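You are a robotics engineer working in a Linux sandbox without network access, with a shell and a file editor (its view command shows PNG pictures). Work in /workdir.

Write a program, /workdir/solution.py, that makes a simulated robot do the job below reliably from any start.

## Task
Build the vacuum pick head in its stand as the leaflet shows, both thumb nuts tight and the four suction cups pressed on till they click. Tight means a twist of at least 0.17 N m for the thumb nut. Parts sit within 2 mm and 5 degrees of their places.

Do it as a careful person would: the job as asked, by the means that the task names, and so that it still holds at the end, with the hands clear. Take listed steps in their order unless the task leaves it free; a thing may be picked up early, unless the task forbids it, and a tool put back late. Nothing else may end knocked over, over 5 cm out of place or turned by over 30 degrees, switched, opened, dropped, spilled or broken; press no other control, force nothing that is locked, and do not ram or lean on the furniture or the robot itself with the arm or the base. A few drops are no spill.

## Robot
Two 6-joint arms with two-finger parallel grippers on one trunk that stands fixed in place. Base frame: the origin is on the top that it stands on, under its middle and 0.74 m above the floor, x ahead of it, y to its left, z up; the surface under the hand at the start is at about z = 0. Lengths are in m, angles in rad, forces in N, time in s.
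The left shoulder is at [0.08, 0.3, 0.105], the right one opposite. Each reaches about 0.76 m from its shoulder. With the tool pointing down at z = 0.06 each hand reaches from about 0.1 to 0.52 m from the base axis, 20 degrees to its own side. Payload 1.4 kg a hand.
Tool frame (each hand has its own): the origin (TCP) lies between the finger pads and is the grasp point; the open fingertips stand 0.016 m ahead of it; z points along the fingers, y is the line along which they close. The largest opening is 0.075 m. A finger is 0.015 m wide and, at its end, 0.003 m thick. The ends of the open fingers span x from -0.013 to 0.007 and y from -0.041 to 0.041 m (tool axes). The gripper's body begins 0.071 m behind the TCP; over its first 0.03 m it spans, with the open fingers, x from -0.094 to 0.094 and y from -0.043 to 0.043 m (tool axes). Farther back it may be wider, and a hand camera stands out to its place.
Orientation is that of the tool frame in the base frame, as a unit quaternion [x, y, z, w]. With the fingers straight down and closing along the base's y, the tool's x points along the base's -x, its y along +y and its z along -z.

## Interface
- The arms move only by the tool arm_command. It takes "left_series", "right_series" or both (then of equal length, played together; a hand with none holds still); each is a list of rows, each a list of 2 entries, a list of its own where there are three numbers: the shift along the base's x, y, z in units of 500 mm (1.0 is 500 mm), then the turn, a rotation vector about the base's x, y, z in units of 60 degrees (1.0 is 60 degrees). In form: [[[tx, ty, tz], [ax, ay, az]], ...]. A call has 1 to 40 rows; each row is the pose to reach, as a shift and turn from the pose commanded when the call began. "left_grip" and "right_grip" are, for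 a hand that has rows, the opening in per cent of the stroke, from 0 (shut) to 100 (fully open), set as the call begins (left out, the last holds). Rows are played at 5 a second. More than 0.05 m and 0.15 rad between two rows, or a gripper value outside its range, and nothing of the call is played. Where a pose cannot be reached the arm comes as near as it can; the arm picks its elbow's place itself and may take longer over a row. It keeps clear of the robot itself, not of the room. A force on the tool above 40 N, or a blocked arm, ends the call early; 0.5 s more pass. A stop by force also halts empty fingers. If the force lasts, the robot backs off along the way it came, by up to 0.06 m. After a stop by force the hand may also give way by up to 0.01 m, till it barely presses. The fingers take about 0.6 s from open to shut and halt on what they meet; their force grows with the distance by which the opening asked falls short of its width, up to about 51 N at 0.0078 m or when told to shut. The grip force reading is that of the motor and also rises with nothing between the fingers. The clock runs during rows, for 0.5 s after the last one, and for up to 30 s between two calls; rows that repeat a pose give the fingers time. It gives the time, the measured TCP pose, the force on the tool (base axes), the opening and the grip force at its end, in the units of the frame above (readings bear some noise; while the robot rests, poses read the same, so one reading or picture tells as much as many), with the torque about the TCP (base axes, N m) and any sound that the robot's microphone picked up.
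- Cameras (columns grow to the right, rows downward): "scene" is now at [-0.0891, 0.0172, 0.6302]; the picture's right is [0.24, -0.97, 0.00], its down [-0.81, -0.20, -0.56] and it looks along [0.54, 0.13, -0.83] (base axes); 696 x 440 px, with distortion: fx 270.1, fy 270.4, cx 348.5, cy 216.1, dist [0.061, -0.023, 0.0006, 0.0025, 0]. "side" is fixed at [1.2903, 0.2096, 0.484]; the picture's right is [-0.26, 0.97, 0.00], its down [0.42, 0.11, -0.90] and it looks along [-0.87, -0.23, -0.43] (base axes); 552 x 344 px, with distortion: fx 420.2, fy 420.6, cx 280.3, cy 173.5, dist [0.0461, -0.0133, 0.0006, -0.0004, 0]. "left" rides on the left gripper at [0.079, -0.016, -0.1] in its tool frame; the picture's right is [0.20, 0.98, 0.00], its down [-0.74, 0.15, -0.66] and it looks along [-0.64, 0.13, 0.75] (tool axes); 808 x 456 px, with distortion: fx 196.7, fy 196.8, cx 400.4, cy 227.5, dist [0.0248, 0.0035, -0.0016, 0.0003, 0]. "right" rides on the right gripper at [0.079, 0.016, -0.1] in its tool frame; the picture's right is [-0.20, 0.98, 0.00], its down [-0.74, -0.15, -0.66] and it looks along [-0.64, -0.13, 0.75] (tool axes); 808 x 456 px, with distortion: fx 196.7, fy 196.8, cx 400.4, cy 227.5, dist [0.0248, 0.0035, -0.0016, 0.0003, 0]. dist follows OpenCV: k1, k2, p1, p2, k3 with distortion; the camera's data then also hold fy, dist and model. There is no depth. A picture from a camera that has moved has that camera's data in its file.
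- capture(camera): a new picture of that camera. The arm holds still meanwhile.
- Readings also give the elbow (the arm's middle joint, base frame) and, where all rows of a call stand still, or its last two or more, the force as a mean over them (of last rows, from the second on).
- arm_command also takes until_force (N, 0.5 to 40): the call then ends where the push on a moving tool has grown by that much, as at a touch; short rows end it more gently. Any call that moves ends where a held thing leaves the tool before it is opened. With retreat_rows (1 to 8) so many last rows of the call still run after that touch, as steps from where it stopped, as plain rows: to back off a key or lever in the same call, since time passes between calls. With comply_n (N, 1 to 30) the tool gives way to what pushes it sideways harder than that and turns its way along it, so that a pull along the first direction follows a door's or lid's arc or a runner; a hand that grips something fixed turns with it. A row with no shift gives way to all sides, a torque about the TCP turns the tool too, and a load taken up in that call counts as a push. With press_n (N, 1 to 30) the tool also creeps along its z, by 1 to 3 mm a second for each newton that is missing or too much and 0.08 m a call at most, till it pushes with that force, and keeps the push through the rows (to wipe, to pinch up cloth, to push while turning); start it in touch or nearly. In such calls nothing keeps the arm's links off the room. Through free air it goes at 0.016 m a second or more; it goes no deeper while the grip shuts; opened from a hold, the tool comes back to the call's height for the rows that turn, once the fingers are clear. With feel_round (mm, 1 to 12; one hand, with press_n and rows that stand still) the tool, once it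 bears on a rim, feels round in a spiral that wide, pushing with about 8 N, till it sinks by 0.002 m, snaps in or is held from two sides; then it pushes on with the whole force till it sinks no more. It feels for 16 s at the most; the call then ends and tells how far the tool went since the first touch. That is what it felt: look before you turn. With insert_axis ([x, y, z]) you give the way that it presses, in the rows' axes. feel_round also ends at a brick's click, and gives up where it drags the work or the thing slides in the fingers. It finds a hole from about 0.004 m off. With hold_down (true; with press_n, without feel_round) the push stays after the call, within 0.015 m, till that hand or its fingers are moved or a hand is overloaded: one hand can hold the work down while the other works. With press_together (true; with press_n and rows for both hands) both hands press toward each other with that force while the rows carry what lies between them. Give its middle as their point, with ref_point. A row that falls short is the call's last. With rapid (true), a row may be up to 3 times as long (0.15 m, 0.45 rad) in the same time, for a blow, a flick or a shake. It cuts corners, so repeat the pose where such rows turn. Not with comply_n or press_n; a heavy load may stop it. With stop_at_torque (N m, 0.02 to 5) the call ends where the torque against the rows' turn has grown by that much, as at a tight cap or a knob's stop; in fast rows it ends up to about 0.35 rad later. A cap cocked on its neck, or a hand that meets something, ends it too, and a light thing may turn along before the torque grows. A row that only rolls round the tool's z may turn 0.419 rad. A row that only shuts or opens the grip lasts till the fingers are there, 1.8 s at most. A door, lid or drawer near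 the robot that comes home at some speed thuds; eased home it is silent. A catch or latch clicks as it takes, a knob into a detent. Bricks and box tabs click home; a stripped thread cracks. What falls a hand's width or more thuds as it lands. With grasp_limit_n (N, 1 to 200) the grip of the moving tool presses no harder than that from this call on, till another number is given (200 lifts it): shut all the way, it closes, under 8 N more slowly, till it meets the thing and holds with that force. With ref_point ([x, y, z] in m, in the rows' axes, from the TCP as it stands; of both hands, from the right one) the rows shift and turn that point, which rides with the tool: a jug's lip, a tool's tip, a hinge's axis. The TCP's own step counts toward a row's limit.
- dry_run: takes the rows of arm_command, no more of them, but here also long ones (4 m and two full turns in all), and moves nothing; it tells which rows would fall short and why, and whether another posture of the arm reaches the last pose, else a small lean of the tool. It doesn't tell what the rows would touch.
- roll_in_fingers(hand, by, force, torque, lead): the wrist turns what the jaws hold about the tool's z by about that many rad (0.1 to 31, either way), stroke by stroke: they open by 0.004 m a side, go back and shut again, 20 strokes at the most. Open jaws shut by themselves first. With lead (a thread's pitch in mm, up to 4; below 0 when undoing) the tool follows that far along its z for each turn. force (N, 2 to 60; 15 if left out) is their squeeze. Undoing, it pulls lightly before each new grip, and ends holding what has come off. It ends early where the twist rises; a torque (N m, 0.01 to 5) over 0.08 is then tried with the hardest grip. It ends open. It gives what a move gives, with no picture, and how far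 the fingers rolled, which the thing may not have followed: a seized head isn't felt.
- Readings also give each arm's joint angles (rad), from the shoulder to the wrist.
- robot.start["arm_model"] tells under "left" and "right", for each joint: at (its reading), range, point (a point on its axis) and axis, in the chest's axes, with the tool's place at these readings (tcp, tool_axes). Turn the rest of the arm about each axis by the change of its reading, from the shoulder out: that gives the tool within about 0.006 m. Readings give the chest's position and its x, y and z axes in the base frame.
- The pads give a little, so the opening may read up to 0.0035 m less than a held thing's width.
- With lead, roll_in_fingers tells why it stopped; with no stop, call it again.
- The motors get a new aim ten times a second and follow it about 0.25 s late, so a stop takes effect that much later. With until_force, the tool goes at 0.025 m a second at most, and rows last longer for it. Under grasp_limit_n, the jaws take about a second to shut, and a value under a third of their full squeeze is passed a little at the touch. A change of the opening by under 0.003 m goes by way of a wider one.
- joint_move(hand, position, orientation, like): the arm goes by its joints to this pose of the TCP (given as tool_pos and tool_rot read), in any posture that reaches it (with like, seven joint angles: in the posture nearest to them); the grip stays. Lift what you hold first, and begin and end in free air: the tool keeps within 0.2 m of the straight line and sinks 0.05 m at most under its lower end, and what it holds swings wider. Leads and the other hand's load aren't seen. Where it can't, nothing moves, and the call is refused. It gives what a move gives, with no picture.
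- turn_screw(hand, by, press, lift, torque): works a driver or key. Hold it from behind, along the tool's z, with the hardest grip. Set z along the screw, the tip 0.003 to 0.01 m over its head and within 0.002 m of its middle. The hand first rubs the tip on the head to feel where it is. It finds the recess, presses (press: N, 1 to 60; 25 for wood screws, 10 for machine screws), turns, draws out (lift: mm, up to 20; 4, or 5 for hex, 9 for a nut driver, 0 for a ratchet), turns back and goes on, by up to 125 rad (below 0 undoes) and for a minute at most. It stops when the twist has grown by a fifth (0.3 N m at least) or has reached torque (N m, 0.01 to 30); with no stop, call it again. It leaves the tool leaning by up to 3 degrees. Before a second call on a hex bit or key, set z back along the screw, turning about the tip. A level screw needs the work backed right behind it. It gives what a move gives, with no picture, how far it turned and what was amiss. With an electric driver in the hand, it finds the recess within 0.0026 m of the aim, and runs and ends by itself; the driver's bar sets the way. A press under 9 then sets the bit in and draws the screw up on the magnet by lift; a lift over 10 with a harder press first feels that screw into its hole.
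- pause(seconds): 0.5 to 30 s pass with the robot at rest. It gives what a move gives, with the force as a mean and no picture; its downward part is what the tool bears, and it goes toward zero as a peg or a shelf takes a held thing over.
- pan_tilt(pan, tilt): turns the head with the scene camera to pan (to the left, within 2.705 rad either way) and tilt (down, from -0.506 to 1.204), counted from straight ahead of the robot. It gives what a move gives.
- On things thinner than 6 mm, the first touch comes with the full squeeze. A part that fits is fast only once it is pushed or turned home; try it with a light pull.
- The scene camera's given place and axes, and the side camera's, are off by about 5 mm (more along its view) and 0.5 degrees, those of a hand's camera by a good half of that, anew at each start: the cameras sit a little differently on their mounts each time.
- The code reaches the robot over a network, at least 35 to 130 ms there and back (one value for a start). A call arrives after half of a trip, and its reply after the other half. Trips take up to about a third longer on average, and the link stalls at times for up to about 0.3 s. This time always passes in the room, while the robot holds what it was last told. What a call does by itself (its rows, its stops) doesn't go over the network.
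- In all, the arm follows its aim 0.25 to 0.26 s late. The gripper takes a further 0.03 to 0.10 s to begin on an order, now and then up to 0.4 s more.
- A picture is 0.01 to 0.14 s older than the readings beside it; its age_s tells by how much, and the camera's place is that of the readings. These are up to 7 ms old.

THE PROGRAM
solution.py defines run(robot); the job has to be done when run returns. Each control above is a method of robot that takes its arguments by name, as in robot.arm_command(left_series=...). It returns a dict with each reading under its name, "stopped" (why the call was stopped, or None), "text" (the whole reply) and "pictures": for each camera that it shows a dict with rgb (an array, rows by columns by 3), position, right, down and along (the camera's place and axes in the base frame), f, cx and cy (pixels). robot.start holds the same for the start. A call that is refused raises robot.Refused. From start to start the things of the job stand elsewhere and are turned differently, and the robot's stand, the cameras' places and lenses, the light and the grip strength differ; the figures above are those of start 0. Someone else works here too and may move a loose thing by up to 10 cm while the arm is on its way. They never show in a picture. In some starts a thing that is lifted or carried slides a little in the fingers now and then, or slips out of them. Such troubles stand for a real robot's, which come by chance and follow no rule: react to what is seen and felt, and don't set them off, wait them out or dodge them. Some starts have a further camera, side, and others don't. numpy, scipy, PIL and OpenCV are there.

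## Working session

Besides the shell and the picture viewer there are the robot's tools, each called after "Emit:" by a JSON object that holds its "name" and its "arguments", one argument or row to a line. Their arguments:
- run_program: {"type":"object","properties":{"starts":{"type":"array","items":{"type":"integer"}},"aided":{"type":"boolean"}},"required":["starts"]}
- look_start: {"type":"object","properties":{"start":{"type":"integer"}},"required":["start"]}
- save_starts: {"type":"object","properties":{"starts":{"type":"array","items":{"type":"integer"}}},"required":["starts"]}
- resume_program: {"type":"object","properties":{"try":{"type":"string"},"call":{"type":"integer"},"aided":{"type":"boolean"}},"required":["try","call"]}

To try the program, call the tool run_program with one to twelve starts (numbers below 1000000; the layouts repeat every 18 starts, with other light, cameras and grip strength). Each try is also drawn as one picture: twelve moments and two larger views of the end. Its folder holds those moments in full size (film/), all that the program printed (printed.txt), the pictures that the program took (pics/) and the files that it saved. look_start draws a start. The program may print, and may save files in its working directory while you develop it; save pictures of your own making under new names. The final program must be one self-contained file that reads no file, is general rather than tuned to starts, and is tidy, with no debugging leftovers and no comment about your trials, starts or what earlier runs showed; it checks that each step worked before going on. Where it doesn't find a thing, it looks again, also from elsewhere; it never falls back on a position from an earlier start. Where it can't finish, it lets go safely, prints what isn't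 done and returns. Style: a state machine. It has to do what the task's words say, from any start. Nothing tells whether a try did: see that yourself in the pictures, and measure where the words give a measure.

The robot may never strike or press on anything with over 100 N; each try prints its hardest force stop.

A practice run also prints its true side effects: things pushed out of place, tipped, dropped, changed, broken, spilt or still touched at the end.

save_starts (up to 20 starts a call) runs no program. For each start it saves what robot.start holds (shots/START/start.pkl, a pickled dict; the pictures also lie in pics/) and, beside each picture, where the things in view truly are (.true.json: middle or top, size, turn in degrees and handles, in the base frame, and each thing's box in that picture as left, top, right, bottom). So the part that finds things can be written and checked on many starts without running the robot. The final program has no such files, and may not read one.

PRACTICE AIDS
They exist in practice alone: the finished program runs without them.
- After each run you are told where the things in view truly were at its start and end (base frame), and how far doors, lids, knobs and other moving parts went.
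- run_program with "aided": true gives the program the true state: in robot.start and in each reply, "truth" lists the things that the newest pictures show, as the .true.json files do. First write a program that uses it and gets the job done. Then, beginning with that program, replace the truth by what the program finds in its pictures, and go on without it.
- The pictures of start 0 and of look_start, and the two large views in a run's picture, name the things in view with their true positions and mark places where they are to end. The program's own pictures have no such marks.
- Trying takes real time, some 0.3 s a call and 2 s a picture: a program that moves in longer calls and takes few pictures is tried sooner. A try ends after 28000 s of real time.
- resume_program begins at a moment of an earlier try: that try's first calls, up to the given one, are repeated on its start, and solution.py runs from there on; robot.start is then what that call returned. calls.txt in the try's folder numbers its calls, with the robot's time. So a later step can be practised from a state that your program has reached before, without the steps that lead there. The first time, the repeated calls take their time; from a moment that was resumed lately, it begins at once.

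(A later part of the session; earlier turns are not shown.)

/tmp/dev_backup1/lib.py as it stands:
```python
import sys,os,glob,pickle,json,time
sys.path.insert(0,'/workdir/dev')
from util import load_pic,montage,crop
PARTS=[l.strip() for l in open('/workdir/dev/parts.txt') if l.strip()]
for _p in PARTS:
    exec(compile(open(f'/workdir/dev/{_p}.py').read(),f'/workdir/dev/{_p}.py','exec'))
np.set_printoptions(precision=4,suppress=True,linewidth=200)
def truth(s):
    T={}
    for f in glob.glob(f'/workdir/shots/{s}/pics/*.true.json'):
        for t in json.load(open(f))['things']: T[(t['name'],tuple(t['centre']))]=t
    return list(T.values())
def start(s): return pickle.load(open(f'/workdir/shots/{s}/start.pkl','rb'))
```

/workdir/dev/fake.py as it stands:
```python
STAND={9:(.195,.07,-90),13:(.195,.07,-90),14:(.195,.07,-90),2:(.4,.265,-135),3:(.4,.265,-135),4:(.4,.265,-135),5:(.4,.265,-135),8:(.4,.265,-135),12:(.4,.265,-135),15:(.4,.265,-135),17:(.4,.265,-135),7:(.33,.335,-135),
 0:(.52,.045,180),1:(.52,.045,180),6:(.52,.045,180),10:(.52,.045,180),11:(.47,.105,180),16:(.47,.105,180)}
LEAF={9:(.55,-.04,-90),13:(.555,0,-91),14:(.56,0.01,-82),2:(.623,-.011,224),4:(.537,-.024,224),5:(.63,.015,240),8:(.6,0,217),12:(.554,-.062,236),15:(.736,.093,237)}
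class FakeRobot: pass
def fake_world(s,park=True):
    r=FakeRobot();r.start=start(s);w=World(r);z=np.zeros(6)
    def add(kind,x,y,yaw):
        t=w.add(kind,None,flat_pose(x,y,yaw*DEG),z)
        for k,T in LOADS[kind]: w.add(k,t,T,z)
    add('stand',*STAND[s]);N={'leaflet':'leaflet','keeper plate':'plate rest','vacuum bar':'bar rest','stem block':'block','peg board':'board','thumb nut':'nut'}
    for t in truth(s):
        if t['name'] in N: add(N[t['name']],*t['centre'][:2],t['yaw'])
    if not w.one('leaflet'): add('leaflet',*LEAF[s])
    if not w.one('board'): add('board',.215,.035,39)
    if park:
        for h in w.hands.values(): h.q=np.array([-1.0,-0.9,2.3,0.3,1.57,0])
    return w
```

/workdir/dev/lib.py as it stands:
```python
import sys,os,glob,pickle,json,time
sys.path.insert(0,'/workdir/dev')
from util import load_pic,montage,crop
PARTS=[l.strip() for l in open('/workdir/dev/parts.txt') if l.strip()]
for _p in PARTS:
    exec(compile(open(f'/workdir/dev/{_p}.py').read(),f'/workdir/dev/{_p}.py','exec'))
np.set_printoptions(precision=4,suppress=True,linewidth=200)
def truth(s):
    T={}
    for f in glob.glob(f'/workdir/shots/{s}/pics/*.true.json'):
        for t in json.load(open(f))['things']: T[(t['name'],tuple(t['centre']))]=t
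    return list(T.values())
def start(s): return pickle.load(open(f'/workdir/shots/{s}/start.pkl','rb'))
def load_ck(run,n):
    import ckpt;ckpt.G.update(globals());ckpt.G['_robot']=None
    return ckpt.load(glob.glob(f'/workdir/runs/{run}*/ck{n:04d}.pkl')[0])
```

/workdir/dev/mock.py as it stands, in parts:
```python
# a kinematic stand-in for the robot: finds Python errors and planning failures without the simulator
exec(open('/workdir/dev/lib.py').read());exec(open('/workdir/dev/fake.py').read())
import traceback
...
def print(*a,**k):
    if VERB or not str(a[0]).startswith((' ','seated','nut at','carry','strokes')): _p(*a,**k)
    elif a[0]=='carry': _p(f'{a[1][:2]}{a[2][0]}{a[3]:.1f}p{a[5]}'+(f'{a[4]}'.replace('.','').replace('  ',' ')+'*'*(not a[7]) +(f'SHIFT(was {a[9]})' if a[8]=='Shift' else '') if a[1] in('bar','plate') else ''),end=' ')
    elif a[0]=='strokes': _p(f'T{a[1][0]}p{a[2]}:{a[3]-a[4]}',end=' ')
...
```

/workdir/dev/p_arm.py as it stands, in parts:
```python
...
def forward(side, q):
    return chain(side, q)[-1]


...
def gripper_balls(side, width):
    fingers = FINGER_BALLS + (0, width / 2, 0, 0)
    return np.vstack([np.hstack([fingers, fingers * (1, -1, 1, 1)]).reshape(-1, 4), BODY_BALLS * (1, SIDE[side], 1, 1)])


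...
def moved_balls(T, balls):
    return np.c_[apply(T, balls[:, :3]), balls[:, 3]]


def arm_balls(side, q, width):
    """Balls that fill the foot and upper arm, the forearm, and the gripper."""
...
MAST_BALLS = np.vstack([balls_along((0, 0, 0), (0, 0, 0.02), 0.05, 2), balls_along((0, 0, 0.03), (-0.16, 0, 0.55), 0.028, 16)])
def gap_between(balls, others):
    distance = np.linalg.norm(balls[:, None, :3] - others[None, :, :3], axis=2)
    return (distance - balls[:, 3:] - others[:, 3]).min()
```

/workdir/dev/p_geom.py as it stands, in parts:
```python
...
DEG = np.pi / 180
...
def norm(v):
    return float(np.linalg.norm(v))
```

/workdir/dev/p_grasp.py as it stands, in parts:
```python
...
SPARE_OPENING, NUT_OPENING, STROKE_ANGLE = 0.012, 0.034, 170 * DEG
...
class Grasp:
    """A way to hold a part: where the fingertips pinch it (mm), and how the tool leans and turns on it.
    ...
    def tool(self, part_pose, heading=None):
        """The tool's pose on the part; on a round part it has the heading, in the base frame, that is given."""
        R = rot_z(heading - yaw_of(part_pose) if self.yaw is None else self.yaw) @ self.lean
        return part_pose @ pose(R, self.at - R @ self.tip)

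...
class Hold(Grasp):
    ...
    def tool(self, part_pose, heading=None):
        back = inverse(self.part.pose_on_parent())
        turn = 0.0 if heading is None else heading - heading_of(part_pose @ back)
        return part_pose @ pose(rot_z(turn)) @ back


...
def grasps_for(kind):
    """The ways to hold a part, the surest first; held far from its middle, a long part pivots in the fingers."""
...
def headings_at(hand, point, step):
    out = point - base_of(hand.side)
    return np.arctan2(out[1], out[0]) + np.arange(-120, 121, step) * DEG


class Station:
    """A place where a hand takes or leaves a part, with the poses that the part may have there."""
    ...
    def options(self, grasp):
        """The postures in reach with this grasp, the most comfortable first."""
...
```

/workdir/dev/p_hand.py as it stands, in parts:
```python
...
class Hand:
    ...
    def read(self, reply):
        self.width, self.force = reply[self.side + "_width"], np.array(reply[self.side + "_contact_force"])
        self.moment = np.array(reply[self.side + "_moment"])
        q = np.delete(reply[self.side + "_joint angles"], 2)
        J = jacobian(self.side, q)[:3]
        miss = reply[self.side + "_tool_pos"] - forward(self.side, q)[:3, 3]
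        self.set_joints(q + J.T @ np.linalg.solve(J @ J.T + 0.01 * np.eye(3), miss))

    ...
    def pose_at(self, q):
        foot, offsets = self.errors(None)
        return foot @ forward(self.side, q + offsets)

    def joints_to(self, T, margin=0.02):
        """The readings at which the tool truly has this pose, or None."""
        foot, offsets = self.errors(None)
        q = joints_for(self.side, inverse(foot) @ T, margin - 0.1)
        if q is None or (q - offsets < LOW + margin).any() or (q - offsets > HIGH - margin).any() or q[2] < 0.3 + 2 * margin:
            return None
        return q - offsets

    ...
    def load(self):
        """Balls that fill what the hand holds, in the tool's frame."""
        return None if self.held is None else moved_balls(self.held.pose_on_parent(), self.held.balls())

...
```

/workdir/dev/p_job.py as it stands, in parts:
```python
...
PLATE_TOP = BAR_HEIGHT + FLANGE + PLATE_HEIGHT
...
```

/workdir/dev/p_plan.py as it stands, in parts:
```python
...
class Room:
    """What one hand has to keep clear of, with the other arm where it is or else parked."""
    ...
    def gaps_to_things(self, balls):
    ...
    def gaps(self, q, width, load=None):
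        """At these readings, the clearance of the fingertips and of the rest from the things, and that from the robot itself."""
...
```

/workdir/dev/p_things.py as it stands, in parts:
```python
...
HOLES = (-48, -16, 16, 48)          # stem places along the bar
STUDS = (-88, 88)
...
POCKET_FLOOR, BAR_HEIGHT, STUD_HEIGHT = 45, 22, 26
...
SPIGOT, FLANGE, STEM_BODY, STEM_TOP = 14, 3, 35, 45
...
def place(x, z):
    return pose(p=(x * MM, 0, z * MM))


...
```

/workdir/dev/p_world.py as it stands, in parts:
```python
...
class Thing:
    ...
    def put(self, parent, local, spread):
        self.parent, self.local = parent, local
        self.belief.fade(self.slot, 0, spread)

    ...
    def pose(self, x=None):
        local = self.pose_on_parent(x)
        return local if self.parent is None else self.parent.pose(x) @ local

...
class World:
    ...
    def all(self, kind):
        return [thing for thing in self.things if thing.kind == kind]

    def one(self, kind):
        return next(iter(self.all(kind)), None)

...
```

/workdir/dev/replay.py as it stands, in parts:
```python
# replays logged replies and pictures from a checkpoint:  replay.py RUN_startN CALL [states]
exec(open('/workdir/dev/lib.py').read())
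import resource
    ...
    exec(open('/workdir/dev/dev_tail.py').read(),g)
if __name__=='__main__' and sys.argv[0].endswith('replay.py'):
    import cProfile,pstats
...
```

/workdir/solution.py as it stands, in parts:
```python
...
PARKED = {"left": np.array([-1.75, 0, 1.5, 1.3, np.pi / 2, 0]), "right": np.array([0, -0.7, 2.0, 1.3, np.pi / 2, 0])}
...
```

```bash
cd /workdir/dev; cat /tmp/m1.txt | tail -2; cat > t_far7.py <<'E'
exec(open('/workdir/dev/lib.py').read());exec(open('/workdir/dev/fake.py').read())
def built(s):
    w=fake_world(s);z=np.zeros(6)
    for h in w.hands.values(): h.q=PARKED[h.side].copy()
    bar=w.one('bar');bar.put(w.one('stand'),place(0,POCKET_FLOOR),z)
    for t,x in zip(w.all('stem'),HOLES): t.put(bar,place(x,BAR_HEIGHT),z)
    w.one('plate').put(bar,place(0,BAR_HEIGHT+FLANGE),z)
    for t,x in zip(w.all('nut'),STUDS): t.put(bar,place(x,PLATE_TOP),z)
    return w
if __name__=='__main__':
  for s in map(int,sys.argv[1:]):
    w=built(s);nut=max(w.all('nut'),key=lambda n:norm(n.pose()[:2,3]));print(s,nut.pose()[:3,3])
    for hand in w.hands.values():
      room=Room(hand,but=[nut],parked=True)
      for pitch in np.r_[25:61:5]*DEG:
        g=Grasp((0,0,min(7+6*pitch,11.5)),24,pitch);o=[]
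        for h in headings_at(hand,nut.pose()[:3,3],10):
            q=hand.joints_to(g.tool(nut.pose(),h),.05)
            if q is None or q[2]<.6: continue
            b=moved_balls(hand.pose_at(q),gripper_balls(hand.side,NUT_OPENING));G=room.gaps_to_things(b);k=22+G[22:].argmin()
            o.append(f'{h/DEG:.0f}:e{q[2]:.2f},{G[k]*1000:.0f}#{k}')
        if o: print(hand.side[0],round(pitch/DEG),' '.join(o))
E
python3 t_far7.py 0 11
```

```text
13: bal1.2p10[0 0 5] bal1.2p10[0 0 5] str1.9p20 str1.9p20 str1.9p20 str1.9p15 str1.7p10 pll2.1p10[0 0 3] nul2.1p20 Tlp5:170 nul2.4p10 Tlp5:170 Tlp5:170 cul2.0p20 cur2.1p20 cur2.2p10 cur2.4p10 END finish cpu50 move855 looks157
14: bal1.2p10[0 0 5] bal1.2p10[0 0 5] str1.9p25 str1.9p25 str1.9p25 str1.8p20 str1.6p15 pll3.7p0[-32  0  3] nul2.7p30 Tlp5:170 nur5.2p-25 Tlp5:170 Tlp5:170 cur2.1p25 cur2.0p20 cur1.9p15 cur1.8p10 END finish cpu48 move869 looks156
0 [0.608 0.045 0.078]
l 40 -35:e0.64,8#23 -25:e0.67,10#23 -15:e0.64,10#58
l 45 -55:e0.70,6#23 -45:e0.87,5#23 -35:e0.95,5#23 -25:e0.97,7#23 -15:e0.95,3#58 -5:e0.87,-6#58 5:e0.70,12#58
l 50 -65:e0.73,10#23 -55:e0.96,5#23 -45:e1.09,3#23 -35:e1.16,3#23 -25:e1.18,5#23 -15:e1.16,-0#58 -5:e1.09,-11#58 5:e0.96,8#58 15:e0.73,9#22
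l 55 -65:e0.96,10#23 -55:e1.15,4#23 -45:e1.26,1#23 -35:e1.33,0#23 -25:e1.35,2#23 -15:e1.33,-0#58 -5:e1.26,-13#58 5:e1.15,6#58 15:e0.96,6#22
l 60 -75:e0.83,17#23 -65:e1.13,10#23 -55:e1.30,4#23 -45:e1.41,-1#23 -35:e1.47,-2#23 -25:e1.49,-1#23 -15:e1.47,-9#58 -5:e1.41,-13#58 5:e1.30,-1#58 15:e1.13,4#22 25:e0.83,-1#22
r 50 22:e0.70,6#22 32:e0.74,3#22 42:e0.70,3#22
r 55 2:e0.68,-8#58 12:e0.88,-6#58 22:e0.97,3#22 32:e1.00,0#22 42:e0.97,0#22 52:e0.88,3#22 62:e0.68,8#22
r 60 -8:e0.64,6#58 2:e0.93,-12#58 12:e1.09,-12#58 22:e1.16,0#22 32:e1.19,-2#22 42:e1.16,-2#22 52:e1.09,2#22 62:e0.93,8#22 72:e0.64,15#22
11 [0.558 0.105 0.078]
l 25 -21:e0.61,19#23
l 30 -61:e0.64,11#23 -51:e0.78,10#23 -41:e0.87,11#23 -31:e0.92,13#23 -21:e0.93,16#23 -11:e0.92,20#23 -1:e0.87,25#23 9:e0.78,22#22 19:e0.64,17#22
l 35 -71:e0.68,12#23 -61:e0.88,10#23 -51:e1.01,9#23 -41:e1.09,9#23 -31:e1.13,11#23 -21:e1.15,14#23 -11:e1.13,17#58 -1:e1.09,18#58 9:e1.01,19#22 19:e0.88,15#22 29:e0.68,11#22
l 40 -71:e0.88,13#23 -61:e1.06,9#23 -51:e1.19,7#23 -41:e1.27,7#23 -31:e1.31,8#23 -21:e1.33,11#23 -11:e1.31,6#58 -1:e1.27,8#58 9:e1.19,17#22 19:e1.06,12#22 29:e0.88,9#22
l 45 -81:e0.75,18#23 -71:e1.03,13#23 -61:e1.21,8#23 -51:e1.34,6#23 -41:e1.42,5#23 -31:e1.47,6#23 -21:e1.48,9#23 -11:e1.47,-3#58 -1:e1.42,-2#58 9:e1.34,15#22 19:e1.21,10#22 29:e1.03,6#22 39:e0.75,5#22
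l 50 -81:e0.89,19#23 -71:e1.17,13#23 -61:e1.35,8#23 -51:e1.48,4#23 -41:e1.56,3#23 -31:e1.61,3#23 -21:e1.62,6#23 -11:e1.61,-7#58 -1:e1.56,-6#58 9:e1.48,12#22 19:e1.35,7#22 29:e1.17,3#22 39:e0.89,3#22
l 55 -81:e1.01,20#23 -71:e1.28,14#23 -61:e1.47,8#23 -51:e1.60,2#23 -41:e1.68,0#23 -31:e1.73,0#23 -21:e1.75,3#23 -11:e1.73,-8#58 -1:e1.68,-6#58 9:e1.60,10#22 19:e1.47,4#22 29:e1.28,1#22 39:e1.01,0#22
l 60 -81:e1.11,21#23 -71:e1.39,14#23 -61:e1.58,8#23 -51:e1.71,2#23 -41:e1.80,-2#23 -31:e1.85,-2#23 -21:e1.87,1#23 -11:e1.85,-12#58 -1:e1.80,-12#58 9:e1.71,8#58 19:e1.58,2#22 29:e1.39,-2#22 39:e1.11,-2#22
r 50 19:e0.66,7#22 29:e0.78,3#22 39:e0.82,3#22 49:e0.78,3#22 59:e0.66,7#22
r 55 9:e0.77,-12#58 19:e0.94,4#22 29:e1.03,1#22 39:e1.06,0#22 49:e1.03,2#22 59:e0.94,6#22 69:e0.77,12#22
r 60 -1:e0.73,-10#58 9:e0.99,-12#58 19:e1.13,0#58 29:e1.21,-2#22 39:e1.23,-2#22 49:e1.21,1#22 59:e1.13,7#22 69:e0.99,13#22 79:e0.73,20#22
```

```bash
cd /workdir/dev; cat > t_self.py <<'E'
exec(open('/workdir/dev/t_far7.py').read().split("if __name__")[0])
for s in map(int,sys.argv[1:]):
    w=fake_world(s)
    for h in w.hands.values(): h.q=PARKED[h.side].copy()
    for nut in w.all('nut'):
      print(s,nut.pose()[:3,3])
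      for hand in w.hands.values():
        st=Station(hand,nut,[nut.pose()],True);o=[]
        for g in grasps_for('nut'):
            for c,pp,h,tool,low,high in st.options(g):
                r=[]
                for q in (low,high):
                    u,f,gr=arm_balls(hand.side,q,.036);r.append((gap_between(gr,u[:4]),gap_between(gr,u[4:]),*st.room.gaps(q,.036)[:2],gap_between(np.vstack([gr,f,u[5:]]),st.room.fixed)))
                r=np.min(r,0)
                if r[2:4].min()>.0005 and r[4]>.012:o.append((min(r[0],r[1]),round(g.pitch/DEG),round(h/DEG),round(c,1),(r*1000).round()))
        for x in sorted(o,key=lambda x:-x[0])[:3]: print('   ',hand.side,x[1:])
E
python3 t_self.py 2 7; grep -l "robot's body" ../runs/*/trace.txt; grep -h -A1 "robot's body" ../runs/02*/trace.txt | cut -c1-420 | head -20
```

```text
2 [0.122 0.228 0.   ]
    left (-25, 1, np.float64(0.2), array([ 29.,  28.,   3.,  22., 188.]))
    left (-20, 1, np.float64(0.2), array([ 24.,  28.,   3.,  26., 187.]))
    left (-25, 11, np.float64(0.3), array([ 22.,  35.,   3.,  22., 189.]))
    right (50, 83, np.float64(0.2), array([318., 247.,   4.,   7.,  26.]))
    right (50, 93, np.float64(0.2), array([317., 247.,   4.,   7.,  29.]))
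    right (50, 73, np.float64(0.2), array([325., 247.,   4.,   7.,  23.]))
2 [ 0.137 -0.027  0.   ]
    left (10, -27, np.float64(0.3), array([223., 205.,   3.,  24.,  17.]))
    left (10, -17, np.float64(0.3), array([228., 204.,   3.,  23.,  15.]))
    left (5, -17, np.float64(0.3), array([231., 203.,   4.,  19.,  26.]))
    right (-5, 14, np.float64(0.3), array([188., 177.,   4.,  17.,  51.]))
    right (0, 14, np.float64(0.3), array([183., 177.,   4.,  21.,  41.]))
    right (-10, 14, np.float64(0.3), array([192., 176.,   4.,  13.,  62.]))
7 [0.094 0.189 0.   ]
    left (-20, -23, np.float64(0.2), array([ 44.,  44.,   3.,   3., 127.]))
    left (-15, -23, np.float64(0.2), array([ 39.,  44.,   3.,  11., 126.]))
    left (-20, -13, np.float64(0.3), array([ 37.,  50.,   3.,   5., 132.]))
    right (45, 106, np.float64(0.3), array([281., 243.,   4.,  12.,  55.]))
    right (50, 56, np.float64(0.3), array([310., 243.,   4.,   7.,  14.]))
    right (50, 116, np.float64(0.3), array([291., 243.,   4.,   7.,  61.]))
7 [-0.013  0.222  0.   ]
    left (-25, -83, np.float64(0.3), array([39., 37.,  3., 22., 20.]))
    left (-20, -83, np.float64(0.2), array([35., 37.,  3., 26., 38.]))
    left (-25, -73, np.float64(0.3), array([33., 45.,  3., 22., 36.]))
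    right (50, 108, np.float64(0.2), array([312., 247.,   4.,   7.,  17.]))
    right (50, 118, np.float64(0.3), array([317., 246.,   4.,   7.,  30.]))
    right (45, 108, np.float64(0.3), array([312., 244.,   4.,  19.,  19.]))
../runs/007_start9/trace.txt
../runs/014_start9/trace.txt
../runs/019_start9/trace.txt
../runs/024_start11/trace.txt
  #453 arm_command !! None ["left hand out of reach, approached as far as the arm can: row 4 (row 4: the arm would meet the robot's body; short by 0.004 m and 0.0 rad)"]
approach: the arm can't get there
```

```bash
cd /workdir/dev; cat h_dry.py | cut -c1-240; grep -B6 -A3 "#453 arm_command" ../runs/024_start11/trace.txt | cut -c1-220; for r in 007_start9 014_start9 019_start9; do grep -c "robot's body" ../runs/$r/trace.txt; grep -m2 "robot's body" ../runs/$r/trace.txt | cut -c1-500; done; ls ../runs/007_start9 ../runs/014_start9 | head -30
```

```text
def hook(job, state):
    w = job.world; side = 'left'; h = w.hands[side]; rng = np.random.default_rng(0); dry = []
    w.things = []
    travel(h, np.array([0.9, -0.2, 1.3, 1.0, 1.57, 0]), 0.036)
    def gaps(q):
        up, fo, gr = arm_balls(side, q, h.width); return min(gap_between(gr, up), gap_between(np.vstack([fo, gr]), MAST_BALLS))
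    t0 = _time.time()
    while len(dry) < 900 and _time.time() - t0 < 420:
        near = len(dry) % 2
        if near: a = rng.uniform(-80, 100) * DEG; p = np.r_[rng.uniform(0.06, 0.2) * np.array([np.cos(a), np.sin(a)]), rng.uniform(0.015, 0.06)]
        else: a = rng.uniform(-140, 0) * DEG; p = base_of(side) + np.r_[rng.uniform(0.08, 0.22) * np.array([np.cos(a), np.sin(a)]), rng.uniform(0.015, 0.1)]
        out = p - base_of(side); yaw = np.arctan2(out[1], out[0])
        T = pose(tool_axes(yaw + rng.uniform(-2, 2), rng.uniform(-20, 45) * DEG), p); q = joints_for(side, T, 0.05)
        if q is None or not -0.005 < gaps(q) < 0.042: continue
        for _ in range(30):
            d = rng.normal(0, 0.03, 3) + (0.03, 0, 0.03); S = shifted(T, d); qs = joints_for(side, S, 0.05)
            if qs is not None and gaps(qs) > 0.055: break
        else: continue
        path = list(np.linspace(h.aim, qs, 7)[1:])
        if min(gaps(a) for a in path) < 0.05: continue
        try: txt = w.robot.r.dry_run(left_series=h.rows(path + [q]))['text']
        except Exception as e: txt = 'EXC ' + str(e)
        dry.append((q, qs, txt))
    print(len(dry)); _pickle.dump(dry, open('dry.pkl', 'wb'))
    return None
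=== choose #450 t1355 real3204
carry nut left 2.94 [0. 0. 6.] 40 0.8 True Carry 2.9
=== approach #450 t1355 real3208
  #451 t1369 l n22 p[103.5 72.9 83.9] dq[917 -1057 1202 -688 80 -310] lag[-2 -10 11 -15 3 -16] F[2 -3 3] w36.1
  #452 LOOK l True sup0.89 z4.5 jump[-1.3 -0.3 -0.4][-0.2 0.2 -0.1] cu1.0 nu0.9 cpu1.4
      sees nut s0.91 at[105.1 67.3 0.0] up[0.0 0.0] yaw-0.1 x[-11.2 -5.5 0.0 0.0 0.0 -1.7] true[110 71 8] yaw-122.0 tilt0 err[-4.9 -3.7 0.0]
  #453 arm_command !! None ["left hand out of reach, approached as far as the arm can: row 4 (row 4: the arm would meet the robot's body; short by 0.004 m and 0.0 rad)"]
approach: the arm can't get there
=== recover #453 t1374 real3227
=== withdraw #454 t1375 real3229
1
  #75 arm_command !! None ["left hand out of reach, approached as far as the arm can: row 29 (row 29: the arm would meet the robot's body; short by 0.004 m and 0.0 rad)"]
1
  #207 arm_command !! None ["right hand out of reach, approached as far as the arm can: row 23 (row 23: the arm would meet the robot's body; short by 0.011 m and 0.052 rad)"]
1
  #221 arm_command !! None ["right hand out of reach, approached as far as the arm can: row 1 (row 1: the arm would meet the robot's body; short by 0.006 m and 0.017 rad)"]
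../runs/007_start9:
calls.txt
ck0000.pkl
ck0005.pkl
ck0007.pkl
ck0046.pkl
film
film.png
log.pkl
ov0009.jpg
ov0013.jpg
ov0017.jpg
ov0019.jpg
ov0021.jpg
ov0023.jpg
ov0026.jpg
ov0028.jpg
ov0033.jpg
ov0038.jpg
ov0043.jpg
ov0046.jpg
ov0048.jpg
ov0052.jpg
ov0057.jpg
ov0062.jpg
ov0066.jpg
ov0072.jpg
ov0074.jpg
pics
printed.txt
```

```bash
cd /workdir/dev; ls ../runs/*/dry.pkl; cat > t_self2.py <<'E'
exec(open('/workdir/dev/lib.py').read())
D=[]
for f in glob.glob('/workdir/runs/*/dry.pkl'):
    d=pickle.load(open(f,'rb'))
    if len(d[0])==3 and isinstance(d[0][2],str) and len(d[0][0])==6: D+=d;print(f,len(d))
def info(side,q,w):
    u,f,g=arm_balls(side,q,w);o=[]
    for A,B in ((g,u),(np.vstack([f,g]),MAST_BALLS),(g,f[:7])):
        d=np.linalg.norm(A[:,None,:3]-B[None,:,:3],axis=2)-A[:,3:]-B[:,3];i,j=np.unravel_index(d.argmin(),d.shape);o.append((round(d.min()*1000),int(i),int(j)))
    return o
import collections
C=collections.defaultdict(lambda:[0,0])
for q,qs,t in D:
    o=info('left',q,.036);bad='body' in t
    k=('arm',o[0][0]//6*6,'cam' if o[0][1]>=55 else 'oth') if o[0][0]<o[1][0] else ('mast',o[1][0]//6*6)
    C[k][bad]+=1
for k in sorted(C): print(k,C[k])
for run,n,side in (('024_start11',453,'left'),('007_start9',75,'left'),('014_start9',207,'right'),('019_start9',221,'right')):
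    L={l[0]:l for l in pickle.load(open(f'/workdir/runs/{run}/log.pkl','rb'))};rep=L[n][3];q=np.delete(rep[side+'_joint angles'],2)
    print(run,q,info(side,q,rep[side+'_width']),rep[side+'_tool_pos'], np.delete(rep[('right' if side=='left' else 'left')+'_joint angles'],2))
E
python3 t_self2.py
```

```text
../runs/018_start9/dry.pkl
/workdir/runs/018_start9/dry.pkl 900
('arm', -6, 'cam') [1, 2]
('arm', -6, 'oth') [1, 17]
('arm', 0, 'cam') [3, 15]
('arm', 0, 'oth') [6, 32]
('arm', 6, 'cam') [22, 6]
('arm', 6, 'oth') [16, 8]
('arm', 12, 'cam') [31, 1]
('arm', 12, 'oth') [21, 15]
('arm', 18, 'cam') [35, 0]
('arm', 18, 'oth') [27, 12]
('arm', 24, 'cam') [23, 2]
('arm', 24, 'oth') [18, 9]
('arm', 30, 'cam') [16, 1]
('arm', 30, 'oth') [28, 6]
('arm', 36, 'cam') [21, 0]
('arm', 36, 'oth') [41, 6]
('arm', 42, 'cam') [10, 2]
('arm', 42, 'oth') [2, 0]
('mast', -6) [2, 30]
('mast', 0) [19, 49]
('mast', 6) [34, 21]
('mast', 12) [42, 11]
('mast', 18) [41, 2]
('mast', 24) [56, 5]
('mast', 30) [62, 3]
('mast', 36) [51, 2]
('mast', 42) [13, 1]
024_start11 [ 1.473 -0.607  2.653  0.407  1.78   0.166] [(41, 58, 3), (61, 13, 1), (-9, 52, 6)] [0.1101, 0.0709, 0.052] [ 0.009 -0.702  2.005  1.288  1.581 -0.021]
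007_start9 [ 0.894 -0.906  2.536  0.604  1.517 -0.087] [(15, 58, 3), (186, 59, 5), (-9, 52, 6)] [0.1957, 0.123, 0.1314] [ 0.019 -0.721  2.016  1.292  1.58  -0.012]
014_start9 [ 1.47  -0.463  2.429  1.107  1.564  0.463] [(36, 58, 4), (89, 50, 4), (-9, 52, 6)] [0.052, -0.17, 0.06] [-1.752  0.005  1.496  1.304  1.573  0.002]
019_start9 [ 1.595 -0.372  2.325  1.251  1.525  0.492] [(41, 31, 3), (71, 50, 5), (-9, 52, 6)] [0.0289, -0.1803, 0.0791] [-1.751  0.     1.504  1.299  1.574 -0.002]
```

```bash
cd /workdir/dev; cat >> t_self2.py <<'E'
print()
for q,qs,t in D:
    o=info('left',q,.036)
    if 'body' in t and min(o[0][0],o[1][0])>=18:
        import re
        m=re.search(r'row (\d+): the arm would meet[^)]*',t);print(q.round(2),o[:2],(forward('left',q)[:3,3]*1000).round(),m.group(0)[:6],m.group(0)[-30:])
E
python3 t_self2.py | tail -n +28 | cut -c1-190
```

```text
('mast', 42) [13, 1]
024_start11 [ 1.473 -0.607  2.653  0.407  1.78   0.166] [(41, 58, 3), (61, 13, 1), (-9, 52, 6)] [0.1101, 0.0709, 0.052] [ 0.009 -0.702  2.005  1.288  1.581 -0.021]
007_start9 [ 0.894 -0.906  2.536  0.604  1.517 -0.087] [(15, 58, 3), (186, 59, 5), (-9, 52, 6)] [0.1957, 0.123, 0.1314] [ 0.019 -0.721  2.016  1.292  1.58  -0.012]
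014_start9 [ 1.47  -0.463  2.429  1.107  1.564  0.463] [(36, 58, 4), (89, 50, 4), (-9, 52, 6)] [0.052, -0.17, 0.06] [-1.752  0.005  1.496  1.304  1.573  0.002]
019_start9 [ 1.595 -0.372  2.325  1.251  1.525  0.492] [(41, 31, 3), (71, 50, 5), (-9, 52, 6)] [0.0289, -0.1803, 0.0791] [-1.751  0.     1.504  1.299  1.574 -0.002]

[ 1.04 -0.23  2.52  1.02  1.34  0.94] [(38, 47, 3), (93, 41, 1)] [ 59. 160.  26.] row 7: 0.052] rad about the base axes
[1.67 0.57 1.42 0.81 1.83 0.62] [(220, 52, 9), (27, 68, 4)] [  31. -158.   45.] row 6:  the arm reaches the last pose
[ 1.57 -0.37  2.55  0.98  1.55  0.74] [(29, 47, 3), (68, 50, 1)] [ 27. 179.  20.] row 7: eaches the last pose from here
[ 1.77 -0.51  2.64  1.01  1.61 -1.55] [(23, 43, 3), (92, 42, 1)] [ 84. 163.  18.] row 7: 0.017] rad about the base axes
[ 1.21 -0.64  2.75  0.42  1.85  0.37] [(45, 58, 3), (110, 41, 1)] [161. 118.  24.] row 7: 0.122] rad about the base axes
[ 1.96 -0.23  2.32  1.01  1.85  1.45] [(96, 47, 3), (27, 53, 5)] [-15. 109.  45.] row 7: -0.07] rad about the base axes
[ 1.63 -0.17  2.46  1.07  1.4   0.64] [(39, 47, 3), (45, 50, 1)] [ -0. 189.  29.] row 7: 0.052] rad about the base axes
[ 1.84 -0.17  2.26  1.09  1.99  1.68] [(107, 47, 3), (23, 59, 4)] [31. 87. 51.] row 7: 0.105] rad about the base axes
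[ 1.18 -0.39  2.59  0.98  1.52  1.04] [(28, 47, 3), (97, 41, 1)] [ 64. 168.  18.] row 7: eaches the last pose from here
[ 1.81 -0.38  2.45  1.08  1.59 -0.82] [(38, 49, 3), (56, 48, 4)] [ 62. 163.  45.] row 7: eaches the last pose from here
[ 1.66 -0.59  2.48  1.29  1.98  1.67] [(18, 47, 3), (118, 68, 5)] [ 76. 178.  60.] row 7: eaches the last pose from here
[ 1.35 -0.8   2.75  0.41  1.7   0.13] [(26, 58, 3), (82, 13, 1)] [122.  91.  51.] row 7: 0.122] rad about the base axes
[ 0.99 -0.46  2.46  1.16  1.52  1.15] [(32, 47, 3), (106, 68, 5)] [ 88. 168.  56.] row 7: eaches the last pose from here
[ 1.83 -0.17  2.25  1.19  2.18  1.79] [(100, 47, 3), (39, 59, 4)] [66. 92. 65.] row 7: 0.157] rad about the base axes
[ 1.78 -0.17  2.28  1.04  1.58 -1.56] [(109, 46, 3), (20, 48, 5)] [59. 80. 52.] row 7: , 0.0] rad about the base axes
[ 2.01 -0.21  2.15  1.22  1.32 -1.68] [(114, 46, 4), (28, 57, 6)] [-28. 106.  84.] row 7: 0.052] rad about the base axes
[ 1.03 -0.48  2.63  1.    1.49  1.51] [(28, 44, 3), (76, 68, 5)] [ 79. 158.  19.] row 7: 0.017] rad about the base axes
[1.65 0.63 1.36 0.7  1.84 0.51] [(226, 52, 9), (39, 3, 9)] [  44. -195.   40.] row 7: eaches the last pose from here
[1.59 0.5  1.58 0.89 1.91 1.11] [(215, 52, 9), (34, 68, 4)] [  70. -110.   25.] row 6:  the arm reaches the last pose
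[ 1.14 -0.3   2.57  1.07  1.32  0.88] [(18, 47, 3), (102, 41, 1)] [ 32. 183.  29.] row 7: eaches the last pose from here
[ 1.42 -0.43  2.61  1.03  1.79 -1.3 ] [(28, 46, 3), (95, 48, 1)] [155. 193.  29.] row 7: 0.052] rad about the base axes
[ 0.96 -0.48  2.47  1.19  1.46  1.19] [(31, 47, 3), (103, 68, 6)] [ 81. 168.  60.] row 7: eaches the last pose from here
[ 1.98 -0.38  2.55  1.13  1.82 -1.  ] [(19, 49, 3), (84, 48, 1)] [ 91. 178.  42.] row 7: eaches the last pose from here
[ 2.03 -0.54  2.54  1.14  2.05  1.56] [(24, 47, 3), (95, 25, 1)] [ 35. 164.  43.] row 7: 0.087] rad about the base axes
[ 1.54 -0.52  2.55  1.12  1.69  1.65] [(27, 44, 3), (89, 41, 1)] [ 41. 162.  34.] row 7: eaches the last pose from here
[ 1.66 -0.47  2.44  1.17  1.57 -0.85] [(30, 31, 3), (77, 48, 5)] [ 81. 176.  60.] row 7: eaches the last pose from here
[ 1.64  0.85  1.03  1.19  1.47 -0.97] [(197, 52, 9), (34, 2, 8)] [  45. -163.   17.] row 7:  0.07] rad about the base axes
[ 1.64 -0.61  2.53  1.13  1.25 -1.25] [(19, 49, 3), (87, 48, 5)] [ 39. 171.  50.] row 7: eaches the last pose from here
[ 1.32 -0.2   2.49  1.02  1.44  0.65] [(39, 47, 3), (78, 50, 1)] [ 43. 174.  21.] row 7: eaches the last pose from here
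[ 2.   -0.35  2.56  0.99  1.72 -1.17] [(38, 49, 3), (76, 42, 1)] [ 64. 155.  23.] row 7: 0.035] rad about the base axes
[ 1.52 -0.56  2.43  1.25  1.61  1.08] [(20, 30, 3), (118, 56, 5)] [ 34. 184.  72.] row 7: 0.017] rad about the base axes
[ 1.71 -0.54  2.63  0.99  1.37 -1.27] [(19, 49, 3), (86, 48, 4)] [ 51. 172.  16.] row 7: eaches the last pose from here
[ 1.09 -0.31  2.37  1.3   1.42  0.58] [(22, 30, 3), (130, 43, 1)] [ 62. 192.  73.] row 7: 0.052] rad about the base axes
[ 1.48 -0.48  2.48  1.09  1.52 -0.78] [(31, 49, 3), (87, 46, 1)] [ 93. 174.  49.] row 7: eaches the last pose from here
[ 1.   -0.51  2.56  1.09  1.54  1.43] [(27, 44, 3), (84, 68, 5)] [ 89. 165.  36.] row 7: , 0.0] rad about the base axes
[ 1.95 -0.16  2.37  0.89  1.45 -1.23] [(98, 49, 3), (24, 40, 1)] [  2. 102.  22.] row 7: , 0.0] rad about the base axes
[ 1.5   0.46  1.8   0.2   1.29 -0.34] [(243, 52, 8), (43, 68, 1)] [  61. -182.   21.] row 7: eaches the last pose from here
[ 1.35 -0.41  2.56  0.96  1.59  0.59] [(31, 47, 3), (94, 50, 1)] [ 66. 175.  21.] row 7: eaches the last pose from here
[ 1.35 -0.55  2.74  0.26  1.5  -0.09] [(43, 58, 1), (48, 25, 1)] [103.  67.  26.] row 7: 0.122] rad about the base axes
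[ 1.69  0.85  0.92  1.36  1.52 -1.41] [(184, 52, 9), (25, 2, 8)] [  39. -166.   47.] row 7: eaches the last pose from here
[1.68 0.64 1.23 1.02 1.94 0.96] [(208, 52, 9), (34, 3, 9)] [  36. -165.   60.] row 7:  the arm reaches the last pose
[ 1.   -0.29  2.39  1.24  1.5   0.32] [(24, 58, 4), (142, 43, 1)] [ 92. 203.  59.] row 7: eaches the last pose from here
[ 1.75 -0.5   2.57  1.07  1.42 -1.57] [(28, 46, 3), (89, 42, 1)] [ 55. 162.  26.] row 7: 0.035] rad about the base axes
[ 0.81 -0.73  2.8   0.32  1.72  0.16] [(34, 58, 1), (169, 59, 1)] [222. 154.  29.] row 7: 0.122] rad about the base axes
[ 1.57 -0.59  2.5   1.27  1.75  1.79] [(19, 44, 3), (94, 68, 5)] [ 48. 175.  55.] row 7: eaches the last pose from here
[ 1.46 -0.52  2.63  0.89  1.08 -1.28] [(38, 49, 3), (68, 48, 4)] [ 35. 145.  20.] row 7: 0.122] rad about the base axes
[ 1.67 -0.64  2.49  1.14  1.75  0.88] [(19, 47, 3), (105, 50, 5)] [ 44. 179.  61.] row 7: eaches the last pose from here
[ 1.9  -0.46  2.55  1.04  1.56 -0.99] [(23, 49, 3), (77, 48, 4)] [ 53. 172.  31.] row 7: eaches the last pose from here
[ 1.8  -0.58  2.61  1.11  2.21  1.57] [(18, 47, 3), (104, 41, 1)] [ 95. 166.  38.] row 7: , 0.0] rad about the base axes
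[ 1.67 -0.51  2.64  0.93  2.1   1.41] [(34, 47, 3), (86, 41, 1)] [ 91. 153.  16.] row 7: 0.087] rad about the base axes
[ 1.98 -0.5   2.59  1.04  1.92  1.54] [(29, 47, 3), (86, 43, 1)] [ 20. 167.  23.] row 7:  0.07] rad about the base axes
```

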